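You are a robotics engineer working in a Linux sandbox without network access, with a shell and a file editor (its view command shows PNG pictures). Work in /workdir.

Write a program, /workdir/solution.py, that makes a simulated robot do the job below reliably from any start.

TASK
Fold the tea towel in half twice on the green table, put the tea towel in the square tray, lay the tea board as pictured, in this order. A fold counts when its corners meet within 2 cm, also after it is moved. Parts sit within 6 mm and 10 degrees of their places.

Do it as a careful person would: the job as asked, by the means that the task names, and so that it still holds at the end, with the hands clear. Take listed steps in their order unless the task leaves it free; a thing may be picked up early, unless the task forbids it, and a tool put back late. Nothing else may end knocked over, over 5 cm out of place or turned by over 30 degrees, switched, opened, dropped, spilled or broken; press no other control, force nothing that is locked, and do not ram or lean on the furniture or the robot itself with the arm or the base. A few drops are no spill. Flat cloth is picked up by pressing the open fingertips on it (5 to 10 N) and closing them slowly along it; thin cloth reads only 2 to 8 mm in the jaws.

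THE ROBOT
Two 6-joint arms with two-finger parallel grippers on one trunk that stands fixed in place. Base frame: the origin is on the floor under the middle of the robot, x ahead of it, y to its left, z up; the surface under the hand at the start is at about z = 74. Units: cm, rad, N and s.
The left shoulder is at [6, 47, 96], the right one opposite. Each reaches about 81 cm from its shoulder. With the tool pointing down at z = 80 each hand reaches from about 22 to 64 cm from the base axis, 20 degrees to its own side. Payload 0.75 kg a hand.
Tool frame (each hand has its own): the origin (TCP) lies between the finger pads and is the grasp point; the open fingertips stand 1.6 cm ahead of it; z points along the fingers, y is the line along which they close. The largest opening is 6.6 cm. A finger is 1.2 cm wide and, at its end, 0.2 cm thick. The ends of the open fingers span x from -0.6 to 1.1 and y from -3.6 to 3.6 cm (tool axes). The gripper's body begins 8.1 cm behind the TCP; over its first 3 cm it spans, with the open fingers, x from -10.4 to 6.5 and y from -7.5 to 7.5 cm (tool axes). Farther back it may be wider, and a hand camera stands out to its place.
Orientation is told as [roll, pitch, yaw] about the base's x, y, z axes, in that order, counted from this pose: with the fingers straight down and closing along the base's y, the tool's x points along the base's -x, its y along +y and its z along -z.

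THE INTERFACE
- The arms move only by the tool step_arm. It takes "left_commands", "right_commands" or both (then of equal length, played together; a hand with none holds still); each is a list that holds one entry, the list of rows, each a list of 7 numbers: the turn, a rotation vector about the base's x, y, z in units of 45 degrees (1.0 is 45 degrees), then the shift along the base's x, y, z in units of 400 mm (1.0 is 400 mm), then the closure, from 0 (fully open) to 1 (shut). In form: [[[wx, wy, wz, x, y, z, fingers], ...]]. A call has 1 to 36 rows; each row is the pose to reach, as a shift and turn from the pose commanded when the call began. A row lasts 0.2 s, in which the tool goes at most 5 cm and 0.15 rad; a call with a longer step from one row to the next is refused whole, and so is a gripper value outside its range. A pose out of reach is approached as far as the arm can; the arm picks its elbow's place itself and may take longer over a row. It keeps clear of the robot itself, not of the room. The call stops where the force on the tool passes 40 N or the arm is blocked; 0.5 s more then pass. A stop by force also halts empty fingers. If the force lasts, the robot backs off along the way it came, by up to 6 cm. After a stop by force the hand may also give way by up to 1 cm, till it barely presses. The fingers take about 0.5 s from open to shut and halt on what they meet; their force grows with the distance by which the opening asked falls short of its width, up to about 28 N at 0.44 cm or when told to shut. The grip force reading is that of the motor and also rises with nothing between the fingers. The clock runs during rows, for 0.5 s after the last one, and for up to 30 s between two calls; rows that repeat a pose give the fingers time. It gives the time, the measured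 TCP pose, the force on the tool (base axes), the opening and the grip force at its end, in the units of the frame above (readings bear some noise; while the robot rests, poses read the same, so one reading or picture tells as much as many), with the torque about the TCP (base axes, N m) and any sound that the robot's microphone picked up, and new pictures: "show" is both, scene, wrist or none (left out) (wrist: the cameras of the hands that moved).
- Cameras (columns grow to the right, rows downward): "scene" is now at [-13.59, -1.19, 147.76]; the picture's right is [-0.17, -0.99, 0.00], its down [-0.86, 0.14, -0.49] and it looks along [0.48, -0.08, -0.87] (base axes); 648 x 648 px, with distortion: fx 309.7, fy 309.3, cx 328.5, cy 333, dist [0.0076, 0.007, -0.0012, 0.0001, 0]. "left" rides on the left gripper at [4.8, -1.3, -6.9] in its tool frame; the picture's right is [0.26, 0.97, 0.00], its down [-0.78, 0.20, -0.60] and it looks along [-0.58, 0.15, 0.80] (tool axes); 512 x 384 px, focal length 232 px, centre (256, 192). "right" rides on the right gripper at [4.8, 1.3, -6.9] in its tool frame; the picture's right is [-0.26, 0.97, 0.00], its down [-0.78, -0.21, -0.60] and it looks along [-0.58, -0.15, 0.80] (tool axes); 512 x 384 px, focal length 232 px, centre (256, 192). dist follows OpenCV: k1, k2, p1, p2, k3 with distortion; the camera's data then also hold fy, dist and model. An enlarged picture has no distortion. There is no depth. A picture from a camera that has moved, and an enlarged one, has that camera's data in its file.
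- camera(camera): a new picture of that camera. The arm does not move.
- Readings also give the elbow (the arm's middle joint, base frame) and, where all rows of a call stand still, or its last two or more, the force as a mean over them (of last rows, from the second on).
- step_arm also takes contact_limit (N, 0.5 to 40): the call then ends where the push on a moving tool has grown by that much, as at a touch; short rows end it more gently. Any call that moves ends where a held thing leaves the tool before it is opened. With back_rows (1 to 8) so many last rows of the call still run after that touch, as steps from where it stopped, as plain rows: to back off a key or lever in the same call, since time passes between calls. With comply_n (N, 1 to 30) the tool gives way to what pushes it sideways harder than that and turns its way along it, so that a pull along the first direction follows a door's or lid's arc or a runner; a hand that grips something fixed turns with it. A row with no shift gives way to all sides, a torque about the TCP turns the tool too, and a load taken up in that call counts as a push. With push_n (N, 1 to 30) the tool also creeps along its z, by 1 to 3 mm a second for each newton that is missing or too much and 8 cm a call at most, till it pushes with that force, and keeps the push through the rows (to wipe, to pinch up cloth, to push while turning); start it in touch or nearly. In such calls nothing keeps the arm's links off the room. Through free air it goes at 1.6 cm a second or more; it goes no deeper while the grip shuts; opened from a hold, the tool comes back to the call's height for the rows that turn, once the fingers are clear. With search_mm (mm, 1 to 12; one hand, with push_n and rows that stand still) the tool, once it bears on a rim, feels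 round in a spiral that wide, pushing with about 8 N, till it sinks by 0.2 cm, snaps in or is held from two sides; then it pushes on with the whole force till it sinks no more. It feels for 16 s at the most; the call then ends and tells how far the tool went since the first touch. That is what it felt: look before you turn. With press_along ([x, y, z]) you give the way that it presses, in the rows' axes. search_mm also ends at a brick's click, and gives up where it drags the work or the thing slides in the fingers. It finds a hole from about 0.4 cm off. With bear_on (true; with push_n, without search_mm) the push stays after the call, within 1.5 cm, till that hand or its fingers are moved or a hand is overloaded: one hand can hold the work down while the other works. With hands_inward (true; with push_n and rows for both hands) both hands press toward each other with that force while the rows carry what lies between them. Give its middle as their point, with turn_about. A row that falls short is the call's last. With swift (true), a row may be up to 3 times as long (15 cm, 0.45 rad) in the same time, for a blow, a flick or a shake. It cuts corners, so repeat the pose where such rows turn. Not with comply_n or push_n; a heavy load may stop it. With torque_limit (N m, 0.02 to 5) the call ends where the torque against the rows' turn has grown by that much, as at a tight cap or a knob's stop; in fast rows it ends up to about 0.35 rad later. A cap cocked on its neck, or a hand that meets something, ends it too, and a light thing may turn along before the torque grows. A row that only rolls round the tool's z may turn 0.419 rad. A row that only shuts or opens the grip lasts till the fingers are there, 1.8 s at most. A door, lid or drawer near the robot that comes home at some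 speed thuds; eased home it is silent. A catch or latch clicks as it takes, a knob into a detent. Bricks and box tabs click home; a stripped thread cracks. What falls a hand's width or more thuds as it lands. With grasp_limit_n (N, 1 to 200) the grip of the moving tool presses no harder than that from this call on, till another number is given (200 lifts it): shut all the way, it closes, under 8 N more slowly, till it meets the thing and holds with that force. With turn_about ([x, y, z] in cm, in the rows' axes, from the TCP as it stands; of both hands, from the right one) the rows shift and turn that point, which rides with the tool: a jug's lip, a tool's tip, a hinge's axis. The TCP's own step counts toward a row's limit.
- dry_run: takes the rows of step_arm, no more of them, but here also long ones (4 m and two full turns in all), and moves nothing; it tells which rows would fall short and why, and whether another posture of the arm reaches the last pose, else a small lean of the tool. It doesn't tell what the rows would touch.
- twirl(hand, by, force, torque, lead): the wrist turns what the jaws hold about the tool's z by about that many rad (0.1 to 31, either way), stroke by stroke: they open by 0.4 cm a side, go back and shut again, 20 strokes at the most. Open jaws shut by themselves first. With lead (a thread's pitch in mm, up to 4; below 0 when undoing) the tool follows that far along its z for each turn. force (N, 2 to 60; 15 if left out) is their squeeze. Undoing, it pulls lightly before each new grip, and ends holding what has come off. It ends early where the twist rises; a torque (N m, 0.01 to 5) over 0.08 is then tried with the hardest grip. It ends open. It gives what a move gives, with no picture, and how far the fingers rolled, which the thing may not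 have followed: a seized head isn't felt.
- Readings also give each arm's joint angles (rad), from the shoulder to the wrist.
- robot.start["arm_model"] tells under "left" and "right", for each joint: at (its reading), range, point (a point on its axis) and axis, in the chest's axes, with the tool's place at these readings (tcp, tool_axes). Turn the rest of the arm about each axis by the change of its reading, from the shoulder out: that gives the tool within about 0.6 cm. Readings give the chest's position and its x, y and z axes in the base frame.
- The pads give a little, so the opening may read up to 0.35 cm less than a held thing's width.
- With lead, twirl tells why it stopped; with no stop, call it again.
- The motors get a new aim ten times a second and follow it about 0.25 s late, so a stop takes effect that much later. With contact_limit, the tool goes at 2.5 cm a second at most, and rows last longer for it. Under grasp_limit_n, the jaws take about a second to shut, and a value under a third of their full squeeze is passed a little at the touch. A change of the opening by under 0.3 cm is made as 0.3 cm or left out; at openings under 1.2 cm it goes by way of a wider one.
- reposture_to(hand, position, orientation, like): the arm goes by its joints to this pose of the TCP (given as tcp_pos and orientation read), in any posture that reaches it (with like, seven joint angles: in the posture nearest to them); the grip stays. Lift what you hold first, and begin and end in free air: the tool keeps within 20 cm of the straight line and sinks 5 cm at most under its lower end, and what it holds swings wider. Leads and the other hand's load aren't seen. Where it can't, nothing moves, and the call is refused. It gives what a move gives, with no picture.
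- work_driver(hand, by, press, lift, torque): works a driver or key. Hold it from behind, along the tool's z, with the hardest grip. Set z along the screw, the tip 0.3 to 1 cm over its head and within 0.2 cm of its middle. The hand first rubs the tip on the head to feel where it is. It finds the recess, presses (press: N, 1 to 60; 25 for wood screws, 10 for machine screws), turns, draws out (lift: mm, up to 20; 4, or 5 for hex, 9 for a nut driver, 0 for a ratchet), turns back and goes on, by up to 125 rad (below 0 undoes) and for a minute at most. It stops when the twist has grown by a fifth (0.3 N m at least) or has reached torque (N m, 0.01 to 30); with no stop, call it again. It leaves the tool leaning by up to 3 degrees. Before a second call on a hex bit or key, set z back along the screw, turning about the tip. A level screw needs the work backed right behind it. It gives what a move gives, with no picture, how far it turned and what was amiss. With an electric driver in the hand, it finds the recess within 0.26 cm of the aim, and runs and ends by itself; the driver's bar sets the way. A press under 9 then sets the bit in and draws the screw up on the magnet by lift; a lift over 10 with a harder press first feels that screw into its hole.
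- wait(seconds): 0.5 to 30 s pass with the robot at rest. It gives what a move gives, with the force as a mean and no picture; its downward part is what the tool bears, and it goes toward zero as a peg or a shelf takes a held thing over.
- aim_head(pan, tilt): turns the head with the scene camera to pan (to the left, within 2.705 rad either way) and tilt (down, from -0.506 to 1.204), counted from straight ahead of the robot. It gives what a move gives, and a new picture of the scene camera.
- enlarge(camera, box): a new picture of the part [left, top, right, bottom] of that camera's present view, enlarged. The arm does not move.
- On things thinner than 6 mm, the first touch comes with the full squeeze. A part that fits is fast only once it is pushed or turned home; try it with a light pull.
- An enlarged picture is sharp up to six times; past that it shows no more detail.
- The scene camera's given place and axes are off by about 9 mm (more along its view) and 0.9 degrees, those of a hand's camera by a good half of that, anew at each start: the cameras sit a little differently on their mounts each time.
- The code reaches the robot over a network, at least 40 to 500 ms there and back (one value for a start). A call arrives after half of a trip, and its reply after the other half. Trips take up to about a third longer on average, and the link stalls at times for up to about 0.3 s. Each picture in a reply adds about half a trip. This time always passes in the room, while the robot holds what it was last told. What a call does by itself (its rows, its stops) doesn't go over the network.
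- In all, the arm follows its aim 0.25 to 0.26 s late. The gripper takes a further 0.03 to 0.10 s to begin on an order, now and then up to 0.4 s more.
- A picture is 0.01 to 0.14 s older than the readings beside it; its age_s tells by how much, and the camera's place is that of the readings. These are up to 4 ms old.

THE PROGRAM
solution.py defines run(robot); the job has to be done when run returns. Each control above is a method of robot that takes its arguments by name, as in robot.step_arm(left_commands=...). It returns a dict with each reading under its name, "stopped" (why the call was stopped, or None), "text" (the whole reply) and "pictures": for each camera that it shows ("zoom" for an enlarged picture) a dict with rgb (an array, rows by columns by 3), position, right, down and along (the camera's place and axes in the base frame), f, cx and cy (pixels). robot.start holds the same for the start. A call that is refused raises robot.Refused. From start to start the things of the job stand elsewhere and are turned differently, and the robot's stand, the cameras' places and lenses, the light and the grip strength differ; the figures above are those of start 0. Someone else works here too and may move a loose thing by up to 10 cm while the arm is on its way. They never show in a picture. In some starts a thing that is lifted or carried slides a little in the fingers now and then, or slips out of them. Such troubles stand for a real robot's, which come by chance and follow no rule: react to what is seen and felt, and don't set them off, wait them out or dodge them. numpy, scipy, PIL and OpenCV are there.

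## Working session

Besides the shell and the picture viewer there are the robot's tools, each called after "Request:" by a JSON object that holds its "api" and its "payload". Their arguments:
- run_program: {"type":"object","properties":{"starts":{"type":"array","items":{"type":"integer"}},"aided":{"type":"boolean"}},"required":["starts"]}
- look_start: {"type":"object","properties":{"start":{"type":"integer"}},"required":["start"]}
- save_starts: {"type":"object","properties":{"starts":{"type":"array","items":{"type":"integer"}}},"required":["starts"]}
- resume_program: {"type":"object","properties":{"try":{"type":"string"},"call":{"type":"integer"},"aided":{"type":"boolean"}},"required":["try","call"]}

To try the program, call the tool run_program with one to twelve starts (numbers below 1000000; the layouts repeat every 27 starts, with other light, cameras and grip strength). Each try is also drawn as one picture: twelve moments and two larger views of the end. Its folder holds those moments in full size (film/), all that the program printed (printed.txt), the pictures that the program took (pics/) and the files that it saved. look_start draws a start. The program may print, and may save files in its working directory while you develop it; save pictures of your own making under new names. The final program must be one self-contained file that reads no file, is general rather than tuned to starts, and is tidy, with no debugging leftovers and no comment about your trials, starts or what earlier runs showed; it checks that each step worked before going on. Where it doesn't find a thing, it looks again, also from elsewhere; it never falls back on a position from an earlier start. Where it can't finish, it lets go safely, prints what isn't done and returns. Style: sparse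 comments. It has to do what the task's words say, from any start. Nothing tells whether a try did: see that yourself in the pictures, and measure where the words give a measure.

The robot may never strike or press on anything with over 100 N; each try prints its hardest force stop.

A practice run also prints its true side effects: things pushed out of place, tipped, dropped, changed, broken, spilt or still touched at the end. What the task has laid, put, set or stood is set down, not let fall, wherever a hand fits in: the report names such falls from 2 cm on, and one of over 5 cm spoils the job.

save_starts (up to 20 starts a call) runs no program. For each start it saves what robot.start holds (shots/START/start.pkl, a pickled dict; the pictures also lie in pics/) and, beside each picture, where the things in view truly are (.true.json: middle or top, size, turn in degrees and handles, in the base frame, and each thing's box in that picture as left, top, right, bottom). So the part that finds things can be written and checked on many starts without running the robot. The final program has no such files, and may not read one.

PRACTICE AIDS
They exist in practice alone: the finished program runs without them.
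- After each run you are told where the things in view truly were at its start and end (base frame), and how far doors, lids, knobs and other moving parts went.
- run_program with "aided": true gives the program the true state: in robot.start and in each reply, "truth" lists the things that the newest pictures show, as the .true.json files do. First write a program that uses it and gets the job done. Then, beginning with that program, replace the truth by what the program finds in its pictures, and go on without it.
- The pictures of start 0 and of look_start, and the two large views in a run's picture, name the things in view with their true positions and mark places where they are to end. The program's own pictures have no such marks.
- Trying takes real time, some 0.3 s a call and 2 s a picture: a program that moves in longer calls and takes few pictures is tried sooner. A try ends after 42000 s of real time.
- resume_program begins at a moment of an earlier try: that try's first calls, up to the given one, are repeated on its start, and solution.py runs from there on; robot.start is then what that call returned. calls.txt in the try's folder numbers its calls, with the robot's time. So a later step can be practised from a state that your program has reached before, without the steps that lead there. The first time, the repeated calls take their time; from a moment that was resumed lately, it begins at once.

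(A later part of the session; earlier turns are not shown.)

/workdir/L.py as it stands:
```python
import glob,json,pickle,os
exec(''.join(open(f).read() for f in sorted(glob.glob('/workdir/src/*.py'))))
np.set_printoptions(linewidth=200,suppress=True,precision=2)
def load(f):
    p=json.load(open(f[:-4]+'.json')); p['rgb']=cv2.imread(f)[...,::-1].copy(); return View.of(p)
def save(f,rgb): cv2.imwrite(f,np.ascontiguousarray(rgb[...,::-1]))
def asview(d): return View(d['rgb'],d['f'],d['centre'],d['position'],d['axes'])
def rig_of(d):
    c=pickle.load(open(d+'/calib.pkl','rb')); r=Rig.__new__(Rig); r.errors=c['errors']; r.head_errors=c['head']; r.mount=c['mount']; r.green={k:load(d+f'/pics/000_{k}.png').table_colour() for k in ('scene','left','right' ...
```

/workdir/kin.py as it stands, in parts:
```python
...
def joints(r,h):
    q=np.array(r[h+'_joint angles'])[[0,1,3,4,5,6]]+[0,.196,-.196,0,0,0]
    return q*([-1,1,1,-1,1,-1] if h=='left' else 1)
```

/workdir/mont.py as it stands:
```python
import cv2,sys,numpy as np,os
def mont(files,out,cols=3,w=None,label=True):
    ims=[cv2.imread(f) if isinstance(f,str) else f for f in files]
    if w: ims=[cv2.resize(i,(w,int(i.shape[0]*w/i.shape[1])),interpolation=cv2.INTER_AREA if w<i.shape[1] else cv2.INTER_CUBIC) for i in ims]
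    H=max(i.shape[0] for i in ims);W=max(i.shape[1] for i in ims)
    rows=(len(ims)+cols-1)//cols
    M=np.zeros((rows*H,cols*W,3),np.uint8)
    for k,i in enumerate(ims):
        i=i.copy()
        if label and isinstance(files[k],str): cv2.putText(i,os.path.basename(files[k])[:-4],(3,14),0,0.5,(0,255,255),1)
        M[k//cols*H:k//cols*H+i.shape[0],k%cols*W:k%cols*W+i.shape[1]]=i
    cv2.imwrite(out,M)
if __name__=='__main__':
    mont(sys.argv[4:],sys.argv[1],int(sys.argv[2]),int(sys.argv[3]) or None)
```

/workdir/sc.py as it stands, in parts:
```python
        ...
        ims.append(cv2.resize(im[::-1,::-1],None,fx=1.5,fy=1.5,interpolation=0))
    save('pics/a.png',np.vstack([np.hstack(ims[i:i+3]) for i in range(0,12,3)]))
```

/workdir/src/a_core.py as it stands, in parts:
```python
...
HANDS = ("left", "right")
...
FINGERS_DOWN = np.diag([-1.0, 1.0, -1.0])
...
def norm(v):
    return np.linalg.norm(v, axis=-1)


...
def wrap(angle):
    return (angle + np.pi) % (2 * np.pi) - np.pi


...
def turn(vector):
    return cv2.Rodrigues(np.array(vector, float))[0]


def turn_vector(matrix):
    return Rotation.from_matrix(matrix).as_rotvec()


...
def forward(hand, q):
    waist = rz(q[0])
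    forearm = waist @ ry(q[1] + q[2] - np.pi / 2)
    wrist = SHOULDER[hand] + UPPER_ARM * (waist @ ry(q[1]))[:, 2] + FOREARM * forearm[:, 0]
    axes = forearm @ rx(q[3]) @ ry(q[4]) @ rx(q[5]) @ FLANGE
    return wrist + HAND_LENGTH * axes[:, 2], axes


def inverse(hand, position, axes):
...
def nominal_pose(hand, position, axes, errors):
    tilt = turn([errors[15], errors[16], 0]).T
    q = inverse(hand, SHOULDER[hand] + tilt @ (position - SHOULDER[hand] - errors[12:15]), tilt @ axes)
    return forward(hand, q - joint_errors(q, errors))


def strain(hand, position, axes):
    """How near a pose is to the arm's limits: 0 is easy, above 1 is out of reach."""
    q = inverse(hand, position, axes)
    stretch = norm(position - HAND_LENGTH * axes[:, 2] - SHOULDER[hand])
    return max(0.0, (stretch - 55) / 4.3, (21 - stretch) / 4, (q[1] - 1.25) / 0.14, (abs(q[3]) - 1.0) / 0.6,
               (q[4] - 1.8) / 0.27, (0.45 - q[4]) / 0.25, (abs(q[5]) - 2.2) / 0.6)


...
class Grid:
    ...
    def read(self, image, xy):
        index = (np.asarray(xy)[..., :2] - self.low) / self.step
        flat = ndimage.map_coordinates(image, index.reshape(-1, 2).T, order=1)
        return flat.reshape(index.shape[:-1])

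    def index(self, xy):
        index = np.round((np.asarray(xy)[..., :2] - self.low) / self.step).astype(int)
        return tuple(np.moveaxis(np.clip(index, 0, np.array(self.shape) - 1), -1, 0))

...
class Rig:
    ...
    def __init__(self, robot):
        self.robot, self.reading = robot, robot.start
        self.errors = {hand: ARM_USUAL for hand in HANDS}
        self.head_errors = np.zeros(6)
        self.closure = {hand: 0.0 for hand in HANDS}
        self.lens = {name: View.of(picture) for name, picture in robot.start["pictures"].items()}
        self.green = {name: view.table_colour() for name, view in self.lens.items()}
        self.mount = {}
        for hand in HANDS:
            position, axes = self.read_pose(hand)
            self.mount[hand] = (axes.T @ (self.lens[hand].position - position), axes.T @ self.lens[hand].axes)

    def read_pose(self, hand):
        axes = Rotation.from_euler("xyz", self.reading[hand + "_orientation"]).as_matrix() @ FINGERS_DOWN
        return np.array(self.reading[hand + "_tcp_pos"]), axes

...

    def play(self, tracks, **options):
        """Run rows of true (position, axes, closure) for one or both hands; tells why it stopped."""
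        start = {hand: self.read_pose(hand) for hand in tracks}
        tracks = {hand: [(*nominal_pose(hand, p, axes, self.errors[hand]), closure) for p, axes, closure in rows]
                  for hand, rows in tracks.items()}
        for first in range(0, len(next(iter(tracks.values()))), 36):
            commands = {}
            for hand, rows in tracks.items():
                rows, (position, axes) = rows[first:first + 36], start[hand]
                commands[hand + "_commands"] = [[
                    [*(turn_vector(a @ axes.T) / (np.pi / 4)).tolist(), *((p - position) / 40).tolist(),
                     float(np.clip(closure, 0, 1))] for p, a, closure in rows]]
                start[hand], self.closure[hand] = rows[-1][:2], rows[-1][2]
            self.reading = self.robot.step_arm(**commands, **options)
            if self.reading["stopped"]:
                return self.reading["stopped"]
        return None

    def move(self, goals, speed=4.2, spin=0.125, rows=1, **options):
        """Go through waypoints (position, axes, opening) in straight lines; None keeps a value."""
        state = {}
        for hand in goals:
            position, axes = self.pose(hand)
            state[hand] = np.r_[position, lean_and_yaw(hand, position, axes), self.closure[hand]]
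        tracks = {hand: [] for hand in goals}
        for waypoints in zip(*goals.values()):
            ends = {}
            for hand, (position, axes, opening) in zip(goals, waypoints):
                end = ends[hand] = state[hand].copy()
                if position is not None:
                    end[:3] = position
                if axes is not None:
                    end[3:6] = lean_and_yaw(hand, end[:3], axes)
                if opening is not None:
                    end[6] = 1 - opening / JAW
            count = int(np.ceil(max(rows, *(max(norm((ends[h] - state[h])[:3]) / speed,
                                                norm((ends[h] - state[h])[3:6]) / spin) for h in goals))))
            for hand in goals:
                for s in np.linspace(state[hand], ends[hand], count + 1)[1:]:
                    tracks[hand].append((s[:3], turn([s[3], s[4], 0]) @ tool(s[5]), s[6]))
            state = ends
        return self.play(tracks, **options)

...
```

```bash
cd /workdir && cat > fr.py <<'EOF'
from L import *
import sys
def rp(r,h): return np.array(r[h+'_tcp_pos']),Rotation.from_euler('xyz',r[h+'_orientation']).as_matrix()@FINGERS_DOWN
for s in (0,10):
  rec=pickle.load(open(f'runs/011_start{s}/rec.pkl','rb')); h='right'; q0=None
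  for cmd,r,m,hold in rec[:38]:
    p,a=rp(r,h); q=inverse(h,p,a); qc=inverse(h,*cmd[h])
    if q0 is None: q0=qc
    print(m,hold,cmd[h][0],'err',p-cmd[h][0],' dq',np.round(1000*(qc-q0)).astype(int),'qerr',np.round(1000*(q-qc)).astype(int),r[h+'_ft_force']); q0=qc
  print(rec[5][1]['text'])
EOF
python3 fr.py
```

```text
0 0 [ 40.04 -25.83 105.42] err [0. 0. 0.]  dq [0 0 0 0 0 0] qerr [0 0 0 0 0 0] [-0.2, 0.6, 0.4]
6 0 [ 45. -25.  90.] err [-0.12  0.16  0.84]  dq [ -43  246  165    1 -422 -555] qerr [  0 -19   0  10   7  -2] [2.1, 1.4, 3.9]
1 0 [ 45. -25.  90.] err [-0.07  0.14  0.69]  dq [0 0 0 0 0 0] qerr [ -1 -16   1  10   3  -4] [1.3, 1.9, 3.7]
1 0 [ 45. -25.  90.] err [-0.08  0.12  0.65]  dq [0 0 0 0 0 0] qerr [  0 -15   1   8   3  -2] [0.9, 1.5, 3.2]
1 0 [ 45. -25.  89.] err [-0.04  0.12  0.87]  dq [  0  13  15   0 -28   0] qerr [  0 -18  -2   8   8  -3] [2.1, 1.6, 4.5]
1 0 [ 45. -25.  88.] err [-0.05  0.06  0.74]  dq [  0  14  14   0 -28   0] qerr [ -1 -18   2   8   4  -4] [2.5, 1.7, 2.5]
1 0 [ 45. -25.  87.] err [-0.11  0.05  0.72]  dq [  0  15  13   0 -27   0] qerr [ -1 -20   6   8   2  -4] [1.2, 1.6, 3.9]
1 0 [ 45. -25.  87.] err [-0.12  0.02  0.68]  dq [0 0 0 0 0 0] qerr [ -1 -20   8   8   0  -4] [1.9, 1.2, 3.3]
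1 0 [ 45.  -25.   87.5] err [-0.22 -0.04  0.15]  dq [ 0 -7 -6  0 14  0] qerr [ -2 -13  15   8 -10  -4] [-4.2, -1.1, -0.2]
1 0 [ 45. -25.  88.] err [-0.43 -0.16 -0.34]  dq [ 0 -7 -6  0 14  0] qerr [-2 -4 20  8 -8 -4] [-5.4, -2.6, -2.1]
1 0 [ 45.  -25.   88.5] err [-0.53 -0.23 -0.72]  dq [ 0 -7 -7  0 14  0] qerr [-2  3 22  8 -9 -4] [-5.6, -3.1, -3.0]
1 0 [ 45. -25.  89.] err [-0.62 -0.26 -1.04]  dq [ 0 -7 -7  0 14  0] qerr [-1 10 23  8 -7 -5] [-3.4, -1.7, -3.6]
1 0 [ 45. -25.  90.] err [-0.64 -0.33 -1.56]  dq [  0 -13 -15   0  28   0] qerr [-3 20 24  8 -9 -5] [-1.9, -1.5, -5.6]
1 0 [ 45. -25.  93.] err [-0.59 -0.3  -1.64]  dq [  0 -34 -52   0  86   0] qerr [ -3  18  30   9 -15  -6] [-1.4, -0.6, -6.6]
1 0 [ 45. -25.  90.] err [-0.19 -0.08  0.46]  dq [  0  34  52   0 -86   0] qerr [ -3 -16  10   8   0  -3] [3.8, 1.3, 3.5]
1 3 [ 45.69 -23.36  90.5 ] err [-0.38 -0.44 -0.05]  dq [ 24  39 -81   0  42  24] qerr [ -7 -20  34   7 -18  -9] [-10.0, -6.3, -1.6]
6 0 [ 43.93 -23.84  90.55] err [-0.13 -0.3  -1.12]  dq [ 11 -56  89   0 -33  11] qerr [ -8  22   5   8  -1 -10] [10.4, 5.5, 0.2]
1 0 [ 43.53 -25.33  89.28] err [-0.32  0.04 -0.87]  dq [-25 -17  73   0 -56 -25] qerr [ 1 20  0  8  6 -2] [9.4, 6.3, -1.1]
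6 3 [ 43.44 -25.51  90.01] err [-0.34  0.03 -0.99]  dq [ -3 -15  -3   0  18  -3] qerr [ 1 17 10  8 -8  1] [8.0, 4.5, -2.8]
2 0 [ 39.58 -28.78  89.74] err [-0.25  0.04 -0.49]  dq [ -24 -141  225    0  -83  -24] qerr [-1 14 -2 10  9 -5] [8.7, 5.5, -1.5]
6 0 [ 49.24 -27.22  89.43] err [-0.62 -0.13  0.24]  dq [ -68  285 -438    0  153  -68] qerr [ -1 -25  33   9 -12  -3] [-11.1, -5.1, -1.4]
2 3 [ 43.97 -28.3   90.25] err [-0.13 -0.32 -0.93]  dq [  29 -172  249    0  -77   29] qerr [-10  20   3  10   1 -14] [10.5, 3.7, -0.7]
6 0 [ 44.86 -26.89  89.85] err [-0.44 -0.34  0.19]  dq [ 20  48 -61   0  13  20] qerr [ -7 -21  27  10  -9 -10] [-9.9, -4.9, -1.2]
1 0 [ 46.19 -23.22  90.48] err [-0.43 -0.39  0.17]  dq [  57   84 -159    0   75   57] qerr [ -6 -23  32  10 -13  -9] [-8.6, -4.8, -0.9]
6 3 [ 46.76 -27.14  91.37] err [-0.22  0.03 -1.06]  dq [-81 -54  56   0  -2 -81] qerr [-2 19  7 10 -7 -3] [9.6, 5.7, -1.5]
2 0 [ 45.11 -24.45  88.53] err [-0.06 -0.27  0.3 ]  dq [ 70  29  54   0 -84  70] qerr [ -8 -11   7  10   2 -12] [4.0, 2.7, 1.7]
6 0 [ 45.47 -23.48  87.53] err [-0.35 -0.35  0.2 ]  dq [  0  61 -66  36  42  -2] qerr [ -5 -21  27   6 -11  -9] [-9.9, -6.0, -0.8]
1 3 [ 43.38 -23.5   90.38] err [-0.23 -0.21 -1.02]  dq [  28 -135  117  -11  -51   80] qerr [ -7  22   2  14   6 -14] [11.4, 5.5, -1.1]
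6 0 [ 44.78 -25.89  91.16] err [-0.31  0.04 -0.96]  dq [-41 -27  15 -54 -17 -30] qerr [-1 21  1 12  6 -6] [9.1, 5.7, -0.7]
1 0 [ 46.77 -23.64  89.04] err [-0.47 -0.45  0.14]  dq [   6  161 -187   39  101  -76] qerr [ -7 -25  37   9 -17  -5] [-8.4, -4.9, -1.2]
6 3 [ 46.75 -24.49  89.86] err [-0.43 -0.18 -0.24]  dq [-18  -7 -17   4  50  90] qerr [ -2 -10  25   8 -11  -9] [-4.4, -2.1, -0.2]
2 0 [ 44.72 -24.93  87.86] err [-0.32 -0.33 -0.92]  dq [  19  -79  203  -15 -195 -101] qerr [-9 18  4 15  7 -6] [9.6, 5.4, -0.6]
6 0 [ 44.75 -23.66  91.83] err [-0.39 -0.36 -1.54]  dq [ 27 -37 -85  -6 113 124] qerr [ -7  24  16  12  -5 -13] [-0.9, -0.4, -5.7]
2 3 [ 48.51 -25.22  88.97] err [-0.46 -0.09  0.07]  dq [ -72  132 -115    9   11 -170] qerr [ -2 -16  25  12 -10  -3] [-10.6, -4.5, -1.2]
6 0 [ 45.07 -24.97  88.93] err [-0.21 -0.36 -1.05]  dq [  42 -112  187   -6 -111   52] qerr [-11  21   4  16   4 -23] [10.2, 5.4, -1.4]
2 0 [ 48.05 -28.05  86.3 ] err [-0.57 -0.17  0.2 ]  dq [-119  155 -161   72  136  -80] qerr [ -2 -24  34   8 -15  -5] [-11.2, -4.6, -0.4]
6 3 [ 42.5  -23.82  88.74] err [-0.29 -0.31 -1.08]  dq [ 181 -174  198  -95 -109  158] qerr [ -9  17  13  15  -8 -14] [10.6, 4.8, -2.1]
5 0 [ 32. -38.  90.] err [-0.11  0.07  0.05]  dq [-244 -480  608   27 -127  -54] qerr [ -1   2  -4   8  11 -12] [6.2, 3.1, -0.1]
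time_s: 5.5
left_tcp_pos: [45.06, 25.11, 88.7]
left_orientation: [-0.016, -0.007, -0.513]
left_ft_force: [2.0, -1.0, 4.0]
left_torque: [0.05, 0.22, 0.0]
left_opening: 6.6
left_grip_force: 0.0
left_joint angles: [0.504, 0.408, 0.0, 1.593, 0.017, 1.134, -0.017]
left_elbow: [21.19, 38.6, 121.19]
right_tcp_pos: [44.95, -24.94, 88.74]
right_orientation: [0.007, -0.012, 0.513]
right_ft_force: [2.5, 1.7, 2.5]
right_torque: [-0.08, 0.2, -0.04]
right_opening: 6.6
right_grip_force: 0.0
right_joint angles: [0.513, 0.403, 0.0, 1.599, 0.009, 1.127, -0.005]
right_elbow: [21.01, -38.51, 121.2]
left joints allow a turn about the tool's z of: [2.967, -2.967]
right joints allow a turn about the tool's z of: [2.967, -2.967]
chest position: [-0.01, 0.02, 96.0]
chest axes: [[1.0, 0.0, 0.0], [0.0, 1.0, 0.0], [0.0, 0.0, 1.0]]
head pan, tilt: [-0.166, 1.059]
0 0 [ 41.52 -29.18  98.29] err [0. 0. 0.]  dq [0 0 0 0 0 0] qerr [0 0 0 0 0 0] [0.6, 0.5, 0.2]
7 0 [ 45. -25.  90.] err [-0.38 -0.35  0.15]  dq [  48  235  -59    1 -187 -464] qerr [ -6 -17  22   8  -4   0] [-8.1, -5.0, -0.5]
1 0 [ 45. -25.  90.] err [-0.31 -0.31  0.15]  dq [0 0 0 0 0 0] qerr [ -6 -15  19   8  -4  -1] [-7.8, -4.8, 0.0]
1 0 [ 45. -25.  90.] err [-0.28 -0.29  0.16]  dq [0 0 0 0 0 0] qerr [ -6 -15  18   8  -4  -1] [-7.1, -4.2, 0.0]
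1 0 [ 45. -25.  89.] err [ 0.06 -0.09  0.58]  dq [  0  13  15   0 -28   0] qerr [ -6 -15   3   8   0  -6] [1.2, 1.4, 3.0]
1 0 [ 45. -25.  88.] err [ 0.11 -0.06  0.64]  dq [  0  14  14   0 -28   0] qerr [ -6 -14   0   8   2  -6] [1.9, 1.3, 3.6]
1 0 [ 45. -25.  87.] err [ 0.1  -0.06  0.65]  dq [  0  15  13   0 -27   0] qerr [ -5 -15   1   8   2  -6] [2.5, 1.8, 2.4]
1 0 [ 45. -25.  87.] err [ 0.04 -0.08  0.55]  dq [0 0 0 0 0 0] qerr [ -5 -15   4   8   0  -6] [-0.3, 0.1, 2.3]
1 0 [ 45.  -25.   87.5] err [-0.11 -0.17  0.  ]  dq [ 0 -7 -6  0 14  0] qerr [-5 -6 11  8 -6 -6] [-1.7, -1.4, 0.1]
1 0 [ 45. -25.  88.] err [-0.44 -0.33 -0.47]  dq [ 0 -7 -6  0 14  0] qerr [-5 -1 19  8 -4 -7] [-5.6, -3.0, -1.8]
1 0 [ 45.  -25.   88.5] err [-0.43 -0.34 -0.78]  dq [ 0 -7 -7  0 14  0] qerr [-5  8 16  8 -3 -8] [-5.5, -2.9, -3.6]
1 0 [ 45. -25.  89.] err [-0.41 -0.34 -1.02]  dq [ 0 -7 -7  0 14  0] qerr [ -6  14  15  10  -4 -10] [-3.9, -1.8, -3.3]
1 0 [ 45. -25.  90.] err [-0.49 -0.35 -1.55]  dq [  0 -13 -15   0  28   0] qerr [-5 25 16 10 -4 -9] [-1.5, -0.3, -6.1]
1 0 [ 45. -25.  93.] err [-0.38 -0.3  -1.63]  dq [  0 -34 -52   0  86   0] qerr [-6 26 17  9 -6 -8] [-0.9, -0.7, -5.5]
1 0 [ 45. -25.  90.] err [ 0.   -0.17  0.39]  dq [  0  34  52   0 -86   0] qerr [ -7 -11   3  10   3 -12] [3.9, 2.1, 3.4]
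1 3 [ 45.69 -23.36  90.5 ] err [-0.24 -0.48  0.05]  dq [ 24  39 -81   0  42  24] qerr [-10 -15  23  10  -8 -15] [-9.3, -6.3, -2.5]
6 0 [ 43.93 -23.84  90.55] err [-0.09 -0.26 -1.1 ]  dq [ 11 -56  89   0 -33  11] qerr [ -8  25   0   8   3 -12] [10.5, 5.9, -0.3]
1 0 [ 43.53 -25.33  89.28] err [-0.22  0.03 -0.98]  dq [-25 -17  73   0 -56 -25] qerr [ 0 24 -3  8  4 -5] [9.4, 5.1, -1.3]
6 3 [ 43.44 -25.51  90.01] err [-0.24 -0.08 -1.15]  dq [ -3 -15  -3   0  18  -3] qerr [-3 24  4 10 -2 -8] [5.2, 3.2, -3.5]
2 0 [ 39.58 -28.78  89.74] err [-0.12  0.1  -0.62]  dq [ -24 -141  225    0  -83  -24] qerr [ 0 20 -6  9  7 -6] [8.1, 5.1, -1.7]
6 0 [ 49.24 -27.22  89.43] err [-0.54 -0.16  0.14]  dq [ -68  285 -438    0  153  -68] qerr [ -2 -19  27  10  -7  -7] [-10.4, -5.3, -1.4]
2 3 [ 43.97 -28.3   90.25] err [-0.09 -0.35 -0.91]  dq [  29 -172  249    0  -77   29] qerr [-11  20   2   9   2 -16] [11.4, 4.3, -0.5]
6 0 [ 44.86 -26.89  89.85] err [-0.34 -0.34  0.26]  dq [ 20  48 -61   0  13  20] qerr [ -8 -18  19  10  -3 -13] [-9.1, -5.0, -0.5]
1 0 [ 46.19 -23.22  90.48] err [-0.17 -0.34  0.19]  dq [  57   84 -159    0   75   57] qerr [ -8 -12  14  10  -1 -13] [-10.5, -5.2, -1.7]
6 3 [ 46.76 -27.14  91.37] err [-0.07 -0.07 -1.18]  dq [-81 -54  56   0  -2 -81] qerr [-4 28 -3  9  2 -9] [11.9, 5.5, -0.7]
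2 0 [ 45.11 -24.45  88.53] err [ 0.26 -0.26  0.25]  dq [ 70  29  54   0 -84  70] qerr [-12  -2  -7  10   6 -17] [4.1, 3.0, 2.9]
6 0 [ 45.47 -23.48  87.53] err [-0.22 -0.35  0.23]  dq [  0  61 -66  36  42  -2] qerr [ -6 -16  19   4  -5  -8] [-10.1, -6.6, -1.3]
1 3 [ 43.38 -23.5   90.38] err [-0.13 -0.12 -1.01]  dq [  28 -135  117  -11  -51   80] qerr [ -5  22   2  11   0 -11] [10.3, 5.6, -1.0]
6 0 [ 44.78 -25.89  91.16] err [-0.12  0.06 -1.02]  dq [-41 -27  15 -54 -17 -30] qerr [-2 27 -7 10  7 -3] [9.3, 5.4, -1.1]
1 0 [ 46.77 -23.64  89.04] err [-0.33 -0.45  0.24]  dq [   6  161 -187   39  101  -76] qerr [ -8 -23  29   8 -12  -2] [-9.5, -5.6, -1.7]
6 3 [ 46.75 -24.49  89.86] err [-0.34 -0.13 -0.14]  dq [-18  -7 -17   4  50  90] qerr [ -2  -9  20   7  -8 -14] [-8.2, -4.1, -1.8]
2 0 [ 44.72 -24.93  87.86] err [-0.2  -0.23 -1.1 ]  dq [  19  -79  203  -15 -195 -101] qerr [-7 25 -1 11  5 -5] [11.0, 5.7, -2.2]
6 0 [ 44.75 -23.66  91.83] err [-0.35 -0.34 -1.64]  dq [ 27 -37 -85  -6 113 124] qerr [-6 26 17  8 -9 -8] [-0.2, -1.8, -5.4]
2 3 [ 48.51 -25.22  88.97] err [-0.26 -0.16  0.17]  dq [ -72  132 -115    9   11 -170] qerr [ -5 -12  13  11  -2 -11] [-8.4, -3.5, -0.7]
6 0 [ 45.07 -24.97  88.93] err [-0.15 -0.2  -1.04]  dq [  42 -112  187   -6 -111   52] qerr [ -6  24  -1  10   4 -12] [10.2, 5.6, -1.9]
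2 0 [ 48.05 -28.05  86.3 ] err [-0.4  -0.11  0.22]  dq [-119  155 -161   72  136  -80] qerr [ -2 -20  26   8 -13  -7] [-10.8, -3.7, -0.7]
6 3 [ 42.5  -23.82  88.74] err [-0.07 -0.15 -0.99]  dq [ 181 -174  198  -95 -109  158] qerr [ -8  24  -2  15   0 -14] [10.3, 6.1, -1.2]
5 0 [ 32. -38.  90.] err [ 0.06  0.19 -0.06]  dq [-244 -480  608   27 -127  -54] qerr [ 1  9 -8  8  6 -8] [8.1, 3.3, -1.0]
time_s: 6.7
left_tcp_pos: [45.07, 25.17, 89.1]
left_orientation: [-0.019, -0.01, -0.508]
left_ft_force: [0.8, -1.1, 3.1]
left_torque: [0.14, 0.16, 0.01]
left_opening: 6.6
left_grip_force: 0.0
left_joint angles: [0.501, 0.4, 0.0, 1.59, 0.021, 1.141, -0.016]
left_elbow: [21.09, 38.71, 121.31]
right_tcp_pos: [45.11, -25.06, 88.64]
right_orientation: [0.007, -0.012, 0.511]
right_ft_force: [1.9, 1.3, 3.6]
right_torque: [-0.12, 0.15, -0.01]
right_opening: 6.6
right_grip_force: 0.1
right_joint angles: [0.508, 0.408, 0.0, 1.595, 0.009, 1.127, -0.007]
right_elbow: [21.2, -38.5, 121.21]
left joints allow a turn about the tool's z of: [2.967, -2.967]
right joints allow a turn about the tool's z of: [2.967, -2.967]
chest position: [-0.01, 0.0, 96.02]
chest axes: [[1.0, 0.0, 0.0], [0.0, 1.0, 0.0], [0.0, 0.0, 1.0]]
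head pan, tilt: [-0.171, 1.03]
```

```bash
cd /workdir && cat > fr.py <<'EOF'
from L import *
def rp(r,h): return np.array(r[h+'_tcp_pos']),Rotation.from_euler('xyz',r[h+'_orientation']).as_matrix()@FINGERS_DOWN
def jac(h,q):
    p,a=forward(h,q); J=[]
    for k in range(6):
        p2,a2=forward(h,q+1e-5*np.eye(6)[k]); J.append(np.r_[(p2-p)/100,turn_vector(a2@a.T)]/1e-5)
    return np.array(J)
import matplotlib; matplotlib.use('Agg'); import matplotlib.pyplot as plt
fig,ax=plt.subplots(2,6,figsize=(20,8))
for s in (0,4,10):
  rec=pickle.load(open(f'runs/011_start{s}/rec.pkl','rb'))
  for h in HANDS:
    Q=[];E=[];T=[]
    for cmd,r,m,hold in rec:
        q=inverse(h,*rp(r,h)); qc=inverse(h,*cmd[h]); Q.append(q); E.append(q-qc); T.append(jac(h,q)@np.r_[r[h+'_ft_force'],r[h+'_torque']])
    Q,E,T=map(np.array,(Q,E,T)); dQ=np.diff(Q,axis=0); E=E[1:];T=T[1:]
    o=[]
    for j in range(6):
        k,b=np.polyfit(T[:,j],E[:,j],1); big=np.abs(dQ[:,j])>0.02; d,c=np.polyfit(np.sign(dQ[big,j]),E[big,j],1)
        o.append(f'k{1000*k:5.1f} b{1000*b:3.0f} r{1000*np.std(E[:,j]-k*T[:,j]):3.1f} d{1000*d:5.1f} r{1000*np.std(E[big,j]-d*np.sign(dQ[big,j])):3.1f}')
        ax[0,j].plot(T[:,j],1000*(E[:,j]-b),'.',ms=3); ax[1,j].plot(np.clip(dQ[:,j],-.15,.15),1000*(E[:,j]-c),'.',ms=3)
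    print(s,h[0],' | '.join(o))
plt.tight_layout(); plt.savefig('pics/a.png',dpi=75)
EOF
python3 fr.py
```

```text
Traceback (most recent call last):
  File "/workdir/fr.py", line 8, in <module>
    import matplotlib; matplotlib.use('Agg'); import matplotlib.pyplot as plt
    ^^^^^^^^^^^^^^^^^
ModuleNotFoundError: No module named 'matplotlib'
```

```bash
cd /workdir && python3 - <<'EOF'
s=open('fr.py').read()
s=s.replace("import matplotlib; matplotlib.use('Agg'); import matplotlib.pyplot as plt\nfig,ax=plt.subplots(2,6,figsize=(20,8))","im=np.full((520,1560,3),255,np.uint8)\ndef pl(i,j,x,y,sx,sy,c):\n    for a,b in zip(x,y): cv2.circle(im,(int(260*j+130+120*a/sx),int(260*i+130-120*b/sy)),1,c,-1)\n    cv2.rectangle(im,(260*j,260*i),(260*j+260,260*i+260),(0,0,0))")
s=s.replace("ax[0,j].plot(T[:,j],1000*(E[:,j]-b),'.',ms=3); ax[1,j].plot(np.clip(dQ[:,j],-.15,.15),1000*(E[:,j]-c),'.',ms=3)","col={0:(255,0,0),4:(0,150,0),10:(0,0,255)}[s]; pl(0,j,T[:,j],1000*(E[:,j]-b),[2,4,4,.6,.6,.3][j],30,col); pl(1,j,np.clip(dQ[:,j],-.1,.1),1000*(E[:,j]-c),.1,30,col)")
s=s.replace("plt.tight_layout(); plt.savefig('pics/a.png',dpi=75)","save('pics/a.png',im)")
open('fr.py','w').write(s)
EOF
python3 fr.py
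```

```text
0 l k  3.5 b 10 r3.2 d -2.7 r2.8 | k  3.4 b-10 r15.1 d-14.3 r8.0 | k  3.8 b  6 r5.0 d -9.8 r5.7 | k  5.2 b-18 r2.7 d -3.4 r3.0 | k -2.2 b 11 r8.6 d -6.0 r7.5 | k -5.2 b 20 r7.0 d -4.3 r6.4
0 r k  6.1 b -5 r3.6 d -3.8 r2.6 | k -2.0 b -7 r19.7 d-20.3 r11.1 | k  4.6 b 16 r9.8 d-13.7 r11.1 | k -0.7 b 11 r2.6 d -2.7 r2.0 | k -3.5 b -1 r10.9 d -7.3 r11.2 | k 52.3 b -8 r5.9 d -3.5 r5.8
4 l k  5.1 b  6 r3.1 d -3.0 r2.8 | k  6.1 b -9 r14.7 d-14.7 r8.8 | k  3.4 b  6 r5.8 d -8.2 r6.2 | k  5.9 b-13 r2.7 d -3.4 r2.7 | k -2.4 b  5 r8.3 d -6.9 r6.6 | k-56.9 b 11 r6.1 d -3.5 r5.3
4 r k  5.0 b -7 r3.8 d -2.7 r3.1 | k -0.3 b -4 r19.5 d-18.5 r12.1 | k  3.0 b  6 r10.4 d -9.1 r11.4 | k  0.8 b 16 r2.1 d -2.0 r3.0 | k -2.3 b  7 r11.6 d -5.2 r11.5 | k 40.5 b-12 r6.0 d -2.9 r6.3
10 l k  4.9 b 11 r3.2 d -3.0 r2.8 | k  6.8 b-13 r16.1 d-16.2 r9.4 | k  3.2 b -1 r6.1 d -7.3 r6.2 | k  1.2 b-23 r2.7 d -3.8 r3.1 | k -1.8 b 20 r10.0 d -6.0 r9.0 | k 25.3 b 20 r6.4 d -4.6 r6.6
10 r k  1.8 b -6 r3.3 d -3.2 r2.7 | k -2.8 b -3 r19.9 d-20.5 r10.9 | k  3.9 b 10 r8.2 d-13.0 r8.7 | k  2.3 b  9 r1.8 d -2.1 r2.1 | k -2.4 b -1 r8.4 d -5.5 r8.6 | k 68.9 b -9 r5.2 d -2.9 r5.2
```

View /workdir/pics/a.png

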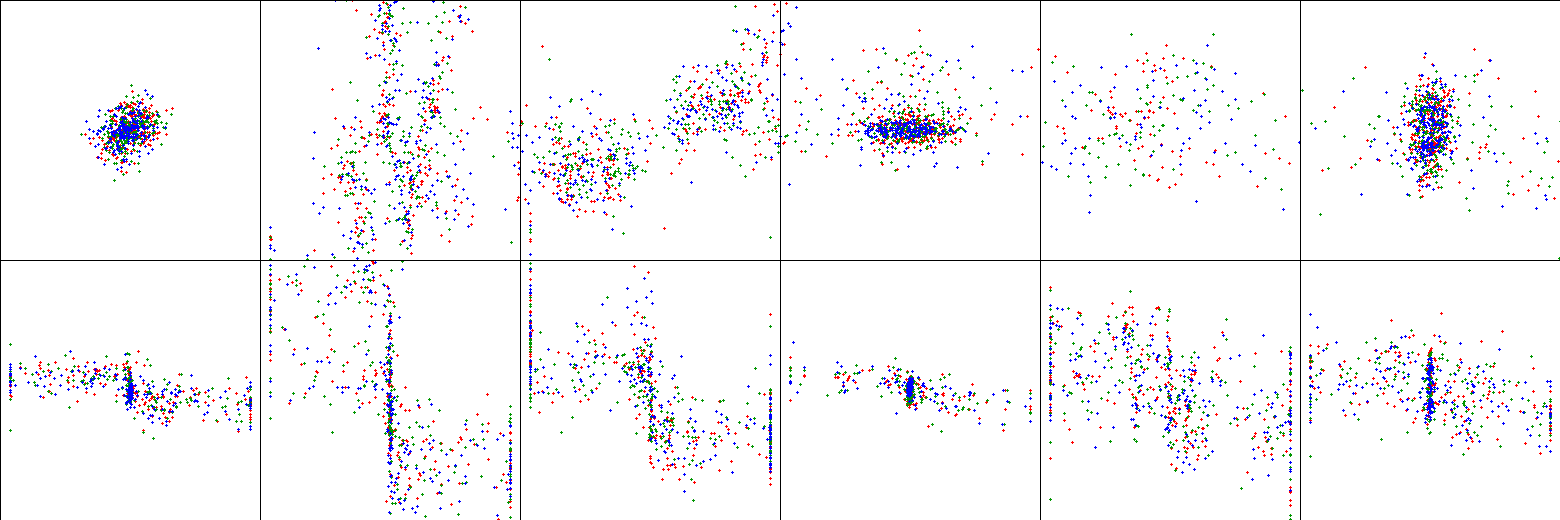

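```bash
cd /workdir && cat > fr.py <<'EOF'
from L import *
def rp(r,h): return np.array(r[h+'_tcp_pos']),Rotation.from_euler('xyz',r[h+'_orientation']).as_matrix()@FINGERS_DOWN
for s in (0,4,10):
  rec=pickle.load(open(f'runs/011_start{s}/rec.pkl','rb'))
  for h in HANDS:
    Q=[];E=[];W=[];C=[]
    for cmd,r,m,hold in rec:
        q=inverse(h,*rp(r,h)); qc=inverse(h,*cmd[h]); Q.append(q); E.append(q-qc); W.append(np.r_[r[h+'_ft_force'],r[h+'_torque']]); C.append(qc)
    Q,E,W,C=map(np.array,(Q,E,W,C)); dQ=np.diff(Q,axis=0); E=E[1:];W=W[1:]
    for c in range(3):
      sl=slice(36*c,36*c+36); o=[]
      for j in range(6):
        e=E[sl,j]; X=np.c_[W[sl],np.ones(36)]; r=e-X@np.linalg.lstsq(X,e,rcond=None)[0]
        big=np.abs(dQ[sl,j])>0.015; d,b=np.polyfit(np.sign(dQ[sl][big,j]),e[big],1)
        o.append(f'w{1000*r.std():3.1f} b{1000*b:3.0f} d{-1000*d:4.1f} r{1000*np.std(e[big]-d*np.sign(dQ[sl][big,j])):3.1f}')
      print(s,h[0],c,' | '.join(o), Q[36*c+2][[1,2,4]])
EOF
python3 fr.py
```

```text
0 l 0 w2.1 b  8 d 2.5 r1.8 | w3.9 b -1 d17.0 r2.9 | w5.0 b 11 d11.5 r6.1 | w1.8 b-18 d 2.5 r2.0 | w3.7 b  4 d 5.6 r4.3 | w3.5 b 14 d 4.4 r3.2 [0.58 1.37 1.19]
0 l 1 w2.4 b 13 d 2.5 r2.2 | w3.0 b-19 d12.5 r3.3 | w3.1 b  3 d 9.1 r3.8 | w1.9 b-19 d 3.7 r2.7 | w3.4 b 19 d 5.7 r3.4 | w4.2 b 26 d 3.2 r5.4 [0.08 2.07 1.01]
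0 l 2 w2.5 b 10 d 3.0 r2.0 | w3.4 b -8 d14.5 r3.3 | w2.5 b  6 d 9.0 r3.1 | w2.3 b-18 d 3.8 r3.6 | w2.3 b 10 d 5.5 r2.1 | w3.4 b 20 d 4.3 r3.7 [0.29 1.72 1.12]
0 r 0 w2.3 b -4 d 3.7 r1.3 | w4.0 b -1 d20.4 r2.8 | w3.8 b 17 d12.4 r4.7 | w1.8 b 11 d 3.1 r1.3 | w3.3 b -4 d 7.7 r4.1 | w3.0 b -8 d 4.4 r3.0 [0.57 1.37 1.18]
0 r 1 w3.4 b -8 d 4.1 r2.3 | w3.2 b-17 d14.4 r3.8 | w2.4 b  7 d 9.4 r2.5 | w2.3 b 12 d 2.1 r2.1 | w2.5 b 11 d 5.5 r3.2 | w3.4 b-15 d 2.5 r3.7 [0.08 2.07 1.  ]
0 r 2 w2.6 b -4 d 3.4 r1.4 | w5.9 b  3 d27.1 r4.9 | w8.4 b 28 d16.9 r10.5 | w1.6 b 11 d 3.9 r1.8 | w5.0 b-13 d 7.9 r6.2 | w2.4 b -3 d 3.2 r2.7 [0.92 0.73 1.49]
4 l 0 w2.6 b  5 d 2.9 r2.2 | w3.2 b  1 d18.4 r3.0 | w5.1 b 11 d 8.5 r6.2 | w1.4 b-13 d 3.3 r2.2 | w4.4 b -1 d 5.7 r5.2 | w3.3 b  9 d 4.4 r3.2 [0.58 1.37 1.19]
4 l 1 w2.3 b  6 d 2.3 r2.4 | w4.3 b-17 d13.5 r4.3 | w3.4 b  5 d 8.6 r4.0 | w2.0 b-12 d 3.8 r2.7 | w3.3 b 11 d 6.8 r3.6 | w3.9 b 14 d 1.2 r5.1 [0.08 2.07 1.  ]
4 l 2 w3.4 b  5 d 3.1 r3.7 | w4.4 b -4 d14.5 r4.4 | w4.5 b  4 d 7.5 r4.7 | w2.2 b-12 d 3.8 r3.3 | w2.9 b  6 d 6.5 r2.9 | w4.7 b 10 d 4.3 r5.4 [0.29 1.72 1.12]
4 r 0 w2.3 b -6 d 2.8 r2.3 | w4.9 b  4 d20.0 r4.4 | w5.6 b  4 d 8.9 r6.4 | w2.3 b 15 d 2.8 r3.7 | w3.9 b  6 d 5.5 r4.7 | w3.3 b-12 d 3.5 r2.8 [0.58 1.37 1.19]
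4 r 1 w4.3 b -9 d 3.6 r4.4 | w5.1 b-16 d13.6 r5.7 | w3.8 b -0 d 7.1 r4.6 | w2.0 b 17 d 1.3 r2.7 | w3.6 b 18 d 4.1 r4.2 | w4.6 b-18 d 1.2 r5.5 [0.07 2.07 1.02]
4 r 2 w2.3 b -6 d 2.2 r1.4 | w6.0 b  7 d23.9 r6.1 | w10.1 b 16 d 8.7 r12.5 | w1.2 b 15 d 1.7 r0.9 | w5.6 b -5 d 4.4 r6.9 | w2.4 b -5 d 3.0 r2.8 [0.95 0.69 1.5 ]
10 l 0 w2.4 b  9 d 2.9 r1.5 | w3.1 b -3 d19.3 r4.5 | w4.5 b  5 d 8.2 r5.1 | w1.4 b-22 d 2.7 r1.6 | w3.6 b 10 d 5.5 r4.1 | w3.3 b 15 d 4.9 r3.2 [0.6  1.37 1.19]
10 l 1 w2.6 b 14 d 3.0 r2.2 | w3.5 b-22 d14.2 r3.7 | w3.0 b -5 d 7.0 r3.7 | w2.6 b-25 d 3.1 r2.5 | w3.4 b 30 d 5.6 r3.9 | w4.2 b 29 d 3.4 r3.9 [0.07 2.06 1.02]
10 l 2 w2.4 b 11 d 3.1 r2.4 | w4.4 b -8 d17.0 r4.7 | w4.2 b -3 d 7.5 r4.7 | w2.2 b-23 d 3.9 r3.5 | w2.7 b 21 d 5.6 r3.6 | w3.4 b 19 d 4.2 r4.2 [0.29 1.71 1.13]
10 r 0 w2.1 b -5 d 2.9 r1.9 | w3.5 b  4 d20.3 r2.7 | w3.1 b 10 d11.0 r4.1 | w1.3 b 10 d 2.9 r1.9 | w2.6 b -2 d 4.6 r3.1 | w3.2 b -9 d 3.9 r2.8 [0.58 1.39 1.18]
10 r 1 w3.2 b -7 d 4.2 r2.8 | w4.0 b-12 d14.5 r4.3 | w3.5 b  4 d10.3 r3.5 | w1.3 b 10 d 2.3 r2.1 | w3.7 b  8 d 4.4 r4.2 | w3.4 b-14 d 2.2 r3.9 [0.08 2.07 1.  ]
10 r 2 w2.3 b -4 d 2.4 r1.4 | w5.7 b  8 d27.2 r3.7 | w7.0 b 18 d16.3 r8.4 | w1.2 b  8 d 1.3 r1.3 | w4.2 b-10 d 6.5 r5.0 | w2.1 b -4 d 2.7 r2.3 [0.93 0.72 1.5 ]
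```

```bash
cd /workdir && cat > fr.py <<'EOF'
from L import *
def rp(r,h): return np.array(r[h+'_tcp_pos']),Rotation.from_euler('xyz',r[h+'_orientation']).as_matrix()@FINGERS_DOWN
def jac(h,q):
    p,a=forward(h,q); J=[]
    for k in range(6):
        p2,a2=forward(h,q+1e-5*np.eye(6)[k]); J.append(np.r_[(p2-p),turn_vector(a2@a.T)]/1e-5)
    return np.array(J).T
D=[]
for s in (0,4,10):
  rec=pickle.load(open(f'runs/011_start{s}/rec.pkl','rb'))
  for h in HANDS:
    Q=np.array([inverse(h,*rp(r,h)) for _,r,_,_ in rec]); J=np.array([jac(h,q) for q in Q])
    Ec=np.array([np.r_[rp(r,h)[0]-c[h][0],turn_vector(rp(r,h)[1]@c[h][1].T)] for c,r,_,_ in rec])
    C=np.array([inverse(h,*c[h]) for c,_,_,_ in rec])
    D.append((Q,J,Ec,C,np.array([r[h+'_ft_force']+r[h+'_torque'] for _,r,_,_ in rec])))
def model(x,Q,C):
    d=np.tile(x[:6],(len(Q),1)); d[:,1]+=x[6]*np.sin(Q[:,1]); d[:,2]+=x[7]*np.sin(Q[:,1])
    e=np.zeros(6); out=[e]
    for k in range(1,len(Q)):
        e=np.clip(e-(C[k]-C[k-1]),-d[k],d[k]); out.append(e)
    out=np.array(out); out[:,1]+=x[8]*np.sin(Q[:,1]); out[:,2]+=x[9]*np.sin(Q[:,1]); return out
def res(x,show=False):
    R=[]
    for Q,J,Ec,C,W in D:
        r=(Ec-np.einsum('nij,nj->ni',J,model(x,Q,C)))[2:]; m=r.mean(0); r=r-m
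        if show: print(m,r.std(0)*[1,1,1,100,100,100],np.abs(r).max(0)[:3],'raw',Ec.std(0)[:3])
        R.append(r*[1,1,1,20,20,20])
    return np.ravel(R)
f=least_squares(res,np.array([.003,.012,.01,.003,.006,.003,.01,0,0,0]),x_scale=.003); print(np.round(f.x*1000,1)); res(f.x,True)
# wrench -> cartesian error
for Q,J,Ec,C,W in D[:2]:
    T=np.einsum('nji,nj->ni',J,W*[.01,.01,.01,1,1,1]); M=model(f.x,Q,C)
    print([np.round(np.polyfit(M[2:,j]*1000,T[2:,j],1),3) for j in range(6)],[round(np.corrcoef(M[2:,j],T[2:,j])[0,1],2) for j in range(6)])
    T=np.einsum('nji,nj->ni',J,W*[.01,.01,.01,0,0,0])
    print(' F only',[np.round(np.polyfit(M[2:,j]*1000,T[2:,j],1),3) for j in range(3)],[round(np.corrcoef(M[2:,j],T[2:,j])[0,1],2) for j in range(3)])
EOF
python3 fr.py
```

```text
[ 2.7 12.8  7.5  1.2  4.   2.6 11.6  0.8 30.1 -2.1]
[-0.28  0.19  0.44 -0.01  0.01 -0.  ] [0.1  0.08 0.12 0.21 0.27 0.27] [0.35 0.2  0.41] raw [0.22 0.14 0.57]
[-0.26 -0.16  0.33  0.01  0.   -0.  ] [0.1  0.09 0.1  0.19 0.32 0.2 ] [0.33 0.35 0.36] raw [0.21 0.18 0.79]
[-0.23  0.08  0.37 -0.01  0.   -0.  ] [0.11 0.09 0.1  0.2  0.3  0.29] [0.31 0.31 0.39] raw [0.2  0.14 0.59]
[-0.18 -0.09  0.44  0.01  0.01 -0.  ] [0.13 0.1  0.16 0.23 0.35 0.2 ] [0.37 0.35 0.79] raw [0.18 0.16 0.82]
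[-0.23  0.13  0.73 -0.02  0.01  0.  ] [0.11 0.1  0.14 0.27 0.42 0.28] [0.27 0.29 0.53] raw [0.18 0.14 0.62]
[-0.14 -0.13  0.33  0.01  0.    0.  ] [0.11 0.1  0.14 0.24 0.31 0.22] [0.32 0.32 0.82] raw [0.21 0.16 0.79]
[array([0.02, 0.02]), array([0.02, 0.11]), array([0.3 , 0.32]), array([0.02, 0.01]), array([-0.14, -0.03]), array([0., 0.])] [np.float64(0.25), np.float64(0.26), np.float64(0.95), np.float64(0.18), np.float64(-0.46), np.float64(0.35)]
 F only [array([0.03, 0.03]), array([0.02, 0.1 ]), array([0.32, 0.32])] [np.float64(0.27), np.float64(0.23), np.float64(0.96)]
[array([0.05, 0.01]), array([-0.01,  0.34]), array([0.36, 0.66]), array([-0.01, -0.01]), array([-0.3 ,  0.13]), array([ 0.01, -0.01])] [np.float64(0.48), np.float64(-0.07), np.float64(0.93), np.float64(-0.1), np.float64(-0.62), np.float64(0.51)]
 F only [array([0.05, 0.01]), array([-0.01,  0.34]), array([0.39, 0.68])] [np.float64(0.5), np.float64(-0.07), np.float64(0.94)]
```

```bash
cd /workdir && python3 - <<'EOF'
p='src/a_core.py'; s=open(p).read()
a=s.index('    def play('); b=s.index('    def move(')
s=s[:a]+'''    def joints(self, hand):
        return inverse(hand, *self.read_pose(hand))

    def play(self, tracks, **options):
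        """Run rows of true (position, axes, closure) for one or both hands; tells why it stopped."""
        before = {hand: self.joints(hand) for hand in tracks}
        aims, ends = {}, {}
        for hand, rows in tracks.items():
            q, slack = before[hand], self.slack[hand]
            aims[hand] = [(*forward(hand, q - slack - sag(q)), self.closure[hand])]
            for position, axes, closure in rows:
                last, q = q, inverse(hand, *nominal_pose(hand, position, axes, self.errors[hand]))
                slack = np.clip(slack - 8 * wrap(q - last), -friction(q), friction(q))
                aims[hand].append((*forward(hand, q - slack - sag(q)), closure))
            ends[hand] = q, slack
        stopped = self.send(within_limits(aims), options)
        for hand in tracks if "push_n" not in options else ():
            q, (end, slack) = self.joints(hand), ends[hand]
            slid = (np.abs(q - before[hand]) > 0.004) & (np.abs(slack) >= friction(end))
            self.slack[hand] = np.clip(slack + ~slid * (q - end), -friction(q), friction(q))
        return stopped

    def send(self, aims, options):
        for first in range(0, len(next(iter(aims.values()))) - 1, 36):
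            commands = {}
            for hand, rows in aims.items():
                (position, axes, _), *rows = rows[first:first + 37]
                commands[hand + "_commands"] = [[
                    [*(turn_vector(a @ axes.T) / (np.pi / 4)).tolist(), *((p - position) / 40).tolist(),
                     float(np.clip(closure, 0, 1))] for p, a, closure in rows]]
                self.closure[hand] = rows[-1][2]
            self.reading = self.robot.step_arm(**commands, **options)
            if self.reading["stopped"]:
                return self.reading["stopped"]
        return None

'''+s[b:]
s=s.replace('''        self.closure = {hand: 0.0 for hand in HANDS}
''','''        self.closure = {hand: 0.0 for hand in HANDS}
        self.slack = {hand: np.zeros(6) for hand in HANDS}
''')
s=s.replace('''def strain(hand''','''def friction(q):
    """How far each joint trails its aim while it slides."""
    return np.array([0.0027, 0.0128 + 0.0116 * abs(np.sin(q[1])), 0.008, 0.0015, 0.004, 0.0026])


def sag(q):
    return np.array([0.0, 0.03 * np.sin(q[1]), 0.0, 0.0, 0.0, 0.0])


def within_limits(aims):
    """Split the steps of all hands where one is too long for a row."""
    split = {hand: rows[:1] for hand, rows in aims.items()}
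    for k in range(len(next(iter(aims.values()))) - 1):
        steps = {hand: (rows[k + 1][0] - rows[k][0], turn_vector(rows[k + 1][1] @ rows[k][1].T))
                 for hand, rows in aims.items()}
        count = 1 + int(max(max(norm(shift) / 4.9, norm(spin) / 0.147) for shift, spin in steps.values()))
        for hand, (shift, spin) in steps.items():
            position, axes, _ = aims[hand][k]
            split[hand] += [(position + part * shift, turn(part * spin) @ axes, aims[hand][k + 1][2])
                            for part in np.arange(1, count + 1) / count]
    return split


def strain(hand''')
open(p,'w').write(s)
EOF
python3 mont.py pics/a.png 4 400 runs/010_start0/pics/{033,041,049,057,066,073,146,154,167,174}_zoom.png; tail -n 45 runs/010_start10/log.txt | grep -v "take\|holds"| cut -c1-200
```

```text
   [call 324 stopped] stopped in row 5 (right hand): the held thing left the tool; the commanded pose is now the
#316-325 t=543.8 rt=1051 carry pot[ 55.76 -39.76  74.  ]y5.67p1.00 pot[ 39.28 -28.07  75.6 ]y-0.06p0.00 <right c0.0 l0 40>40> -> False
#330-331 t=552.5 rt=1066 observe right pot[ 53.84 -38.36  74.  ]y5.27p1.00 -> pot[ 53.8  -38.32  74.  ]y5.27p1.00
#331-336 t=560.2 rt=1075 lower right [ 53.8  -38.32  79.7 ] . 0.40 0.20 -> True
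   [call 338 stopped] stopped in row 4 (right hand): the held thing left the tool; the commanded pose is now the
#329-339 t=566.7 rt=1086 carry pot[ 53.84 -38.36  74.  ]y5.27p1.00 pot[ 39.28 -28.07  75.6 ]y-0.06p0.00 <right c0.1 l0 35>35> -> False
#344-345 t=575.5 rt=1100 observe right pot[ 53.16 -38.64  74.  ]y5.38p1.00 -> pot[ 53.16 -38.6   74.  ]y5.38p1.00
#345-349 t=581.5 rt=1107 lower right [ 53.16 -38.6   79.7 ] . 0.40 0.20 -> True
   [call 351 stopped] stopped in row 4 (right hand): the held thing left the tool; the commanded pose is now the
#343-352 t=589.0 rt=1116 carry pot[ 53.16 -38.64  74.  ]y5.38p1.00 pot[ 39.28 -28.07  75.6 ]y-0.06p0.00 <right c0.1 l0 40>40> -> False
#357-358 t=597.6 rt=1132 observe right pot[ 52.28 -38.8   74.  ]y5.29p1.00 -> pot[ 52.24 -38.8   74.  ]y5.27p1.00
#358-362 t=604.1 rt=1141 lower right [ 52.24 -38.8   79.7 ] . 0.40 0.20 -> True
   [call 364 stopped] stopped in row 4 (right hand): the held thing left the tool; the commanded pose is now the
#356-365 t=610.4 rt=1153 carry pot[ 52.28 -38.8   74.  ]y5.29p1.00 pot[ 39.28 -28.07  75.6 ]y-0.06p0.00 <right c0.1 l0 35>35> -> False
#370-371 t=619.1 rt=1171 observe right pot[ 52.08 -39.2   74.  ]y5.31p1.00 -> pot[ 52.08 -39.2   74.  ]y5.31p1.00
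#371-375 t=625.4 rt=1180 lower right [ 52.08 -39.2   79.7 ] . 0.40 0.20 -> True
   [call 377 stopped] stopped in row 4 (right hand): the held thing left the tool; the commanded pose is now the
#369-378 t=632.0 rt=1191 carry pot[ 52.08 -39.2   74.  ]y5.31p1.00 pot[ 39.28 -28.07  75.6 ]y-0.06p0.00 <right c0.1 l0 35>35> -> False
#383-384 t=640.5 rt=1208 observe right pot[ 51.8  -39.64  74.  ]y5.38p1.00 -> pot[ 51.8  -39.64  74.  ]y5.38p1.00
#384-388 t=646.6 rt=1217 lower right [ 51.8  -39.64  79.7 ] . 0.40 0.20 -> True
   [call 390 stopped] stopped in row 4 (right hand): the held thing left the tool; the commanded pose is now the
#382-391 t=653.6 rt=1228 carry pot[ 51.8  -39.64  74.  ]y5.38p1.00 pot[ 39.28 -28.07  75.6 ]y-0.06p0.00 <right c0.1 l0 35>35> -> False
Traceback (most recent call last):
  File "solution.py", line 1344, in run
    try: Porter(rig,scene).lay_board()
         ~~~~~~~~~~~~~~~~~~~~~~~~~~~^^
  File "solution.py", line 1281, in lay_board
    pot = self.lay(POT, lambda: Thing(POT, at(on_board(scene.board, POT_RING), DECK), scene.board[2]))
  File "solution.py", line 1327, in g
    r=f(self,*a,**k)
  File "solution.py", line 1273, in lay
    raise Trouble(f"a {kind.name} could not be put in its place")
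<run_path>.Trouble: a pot could not be put in its place
```

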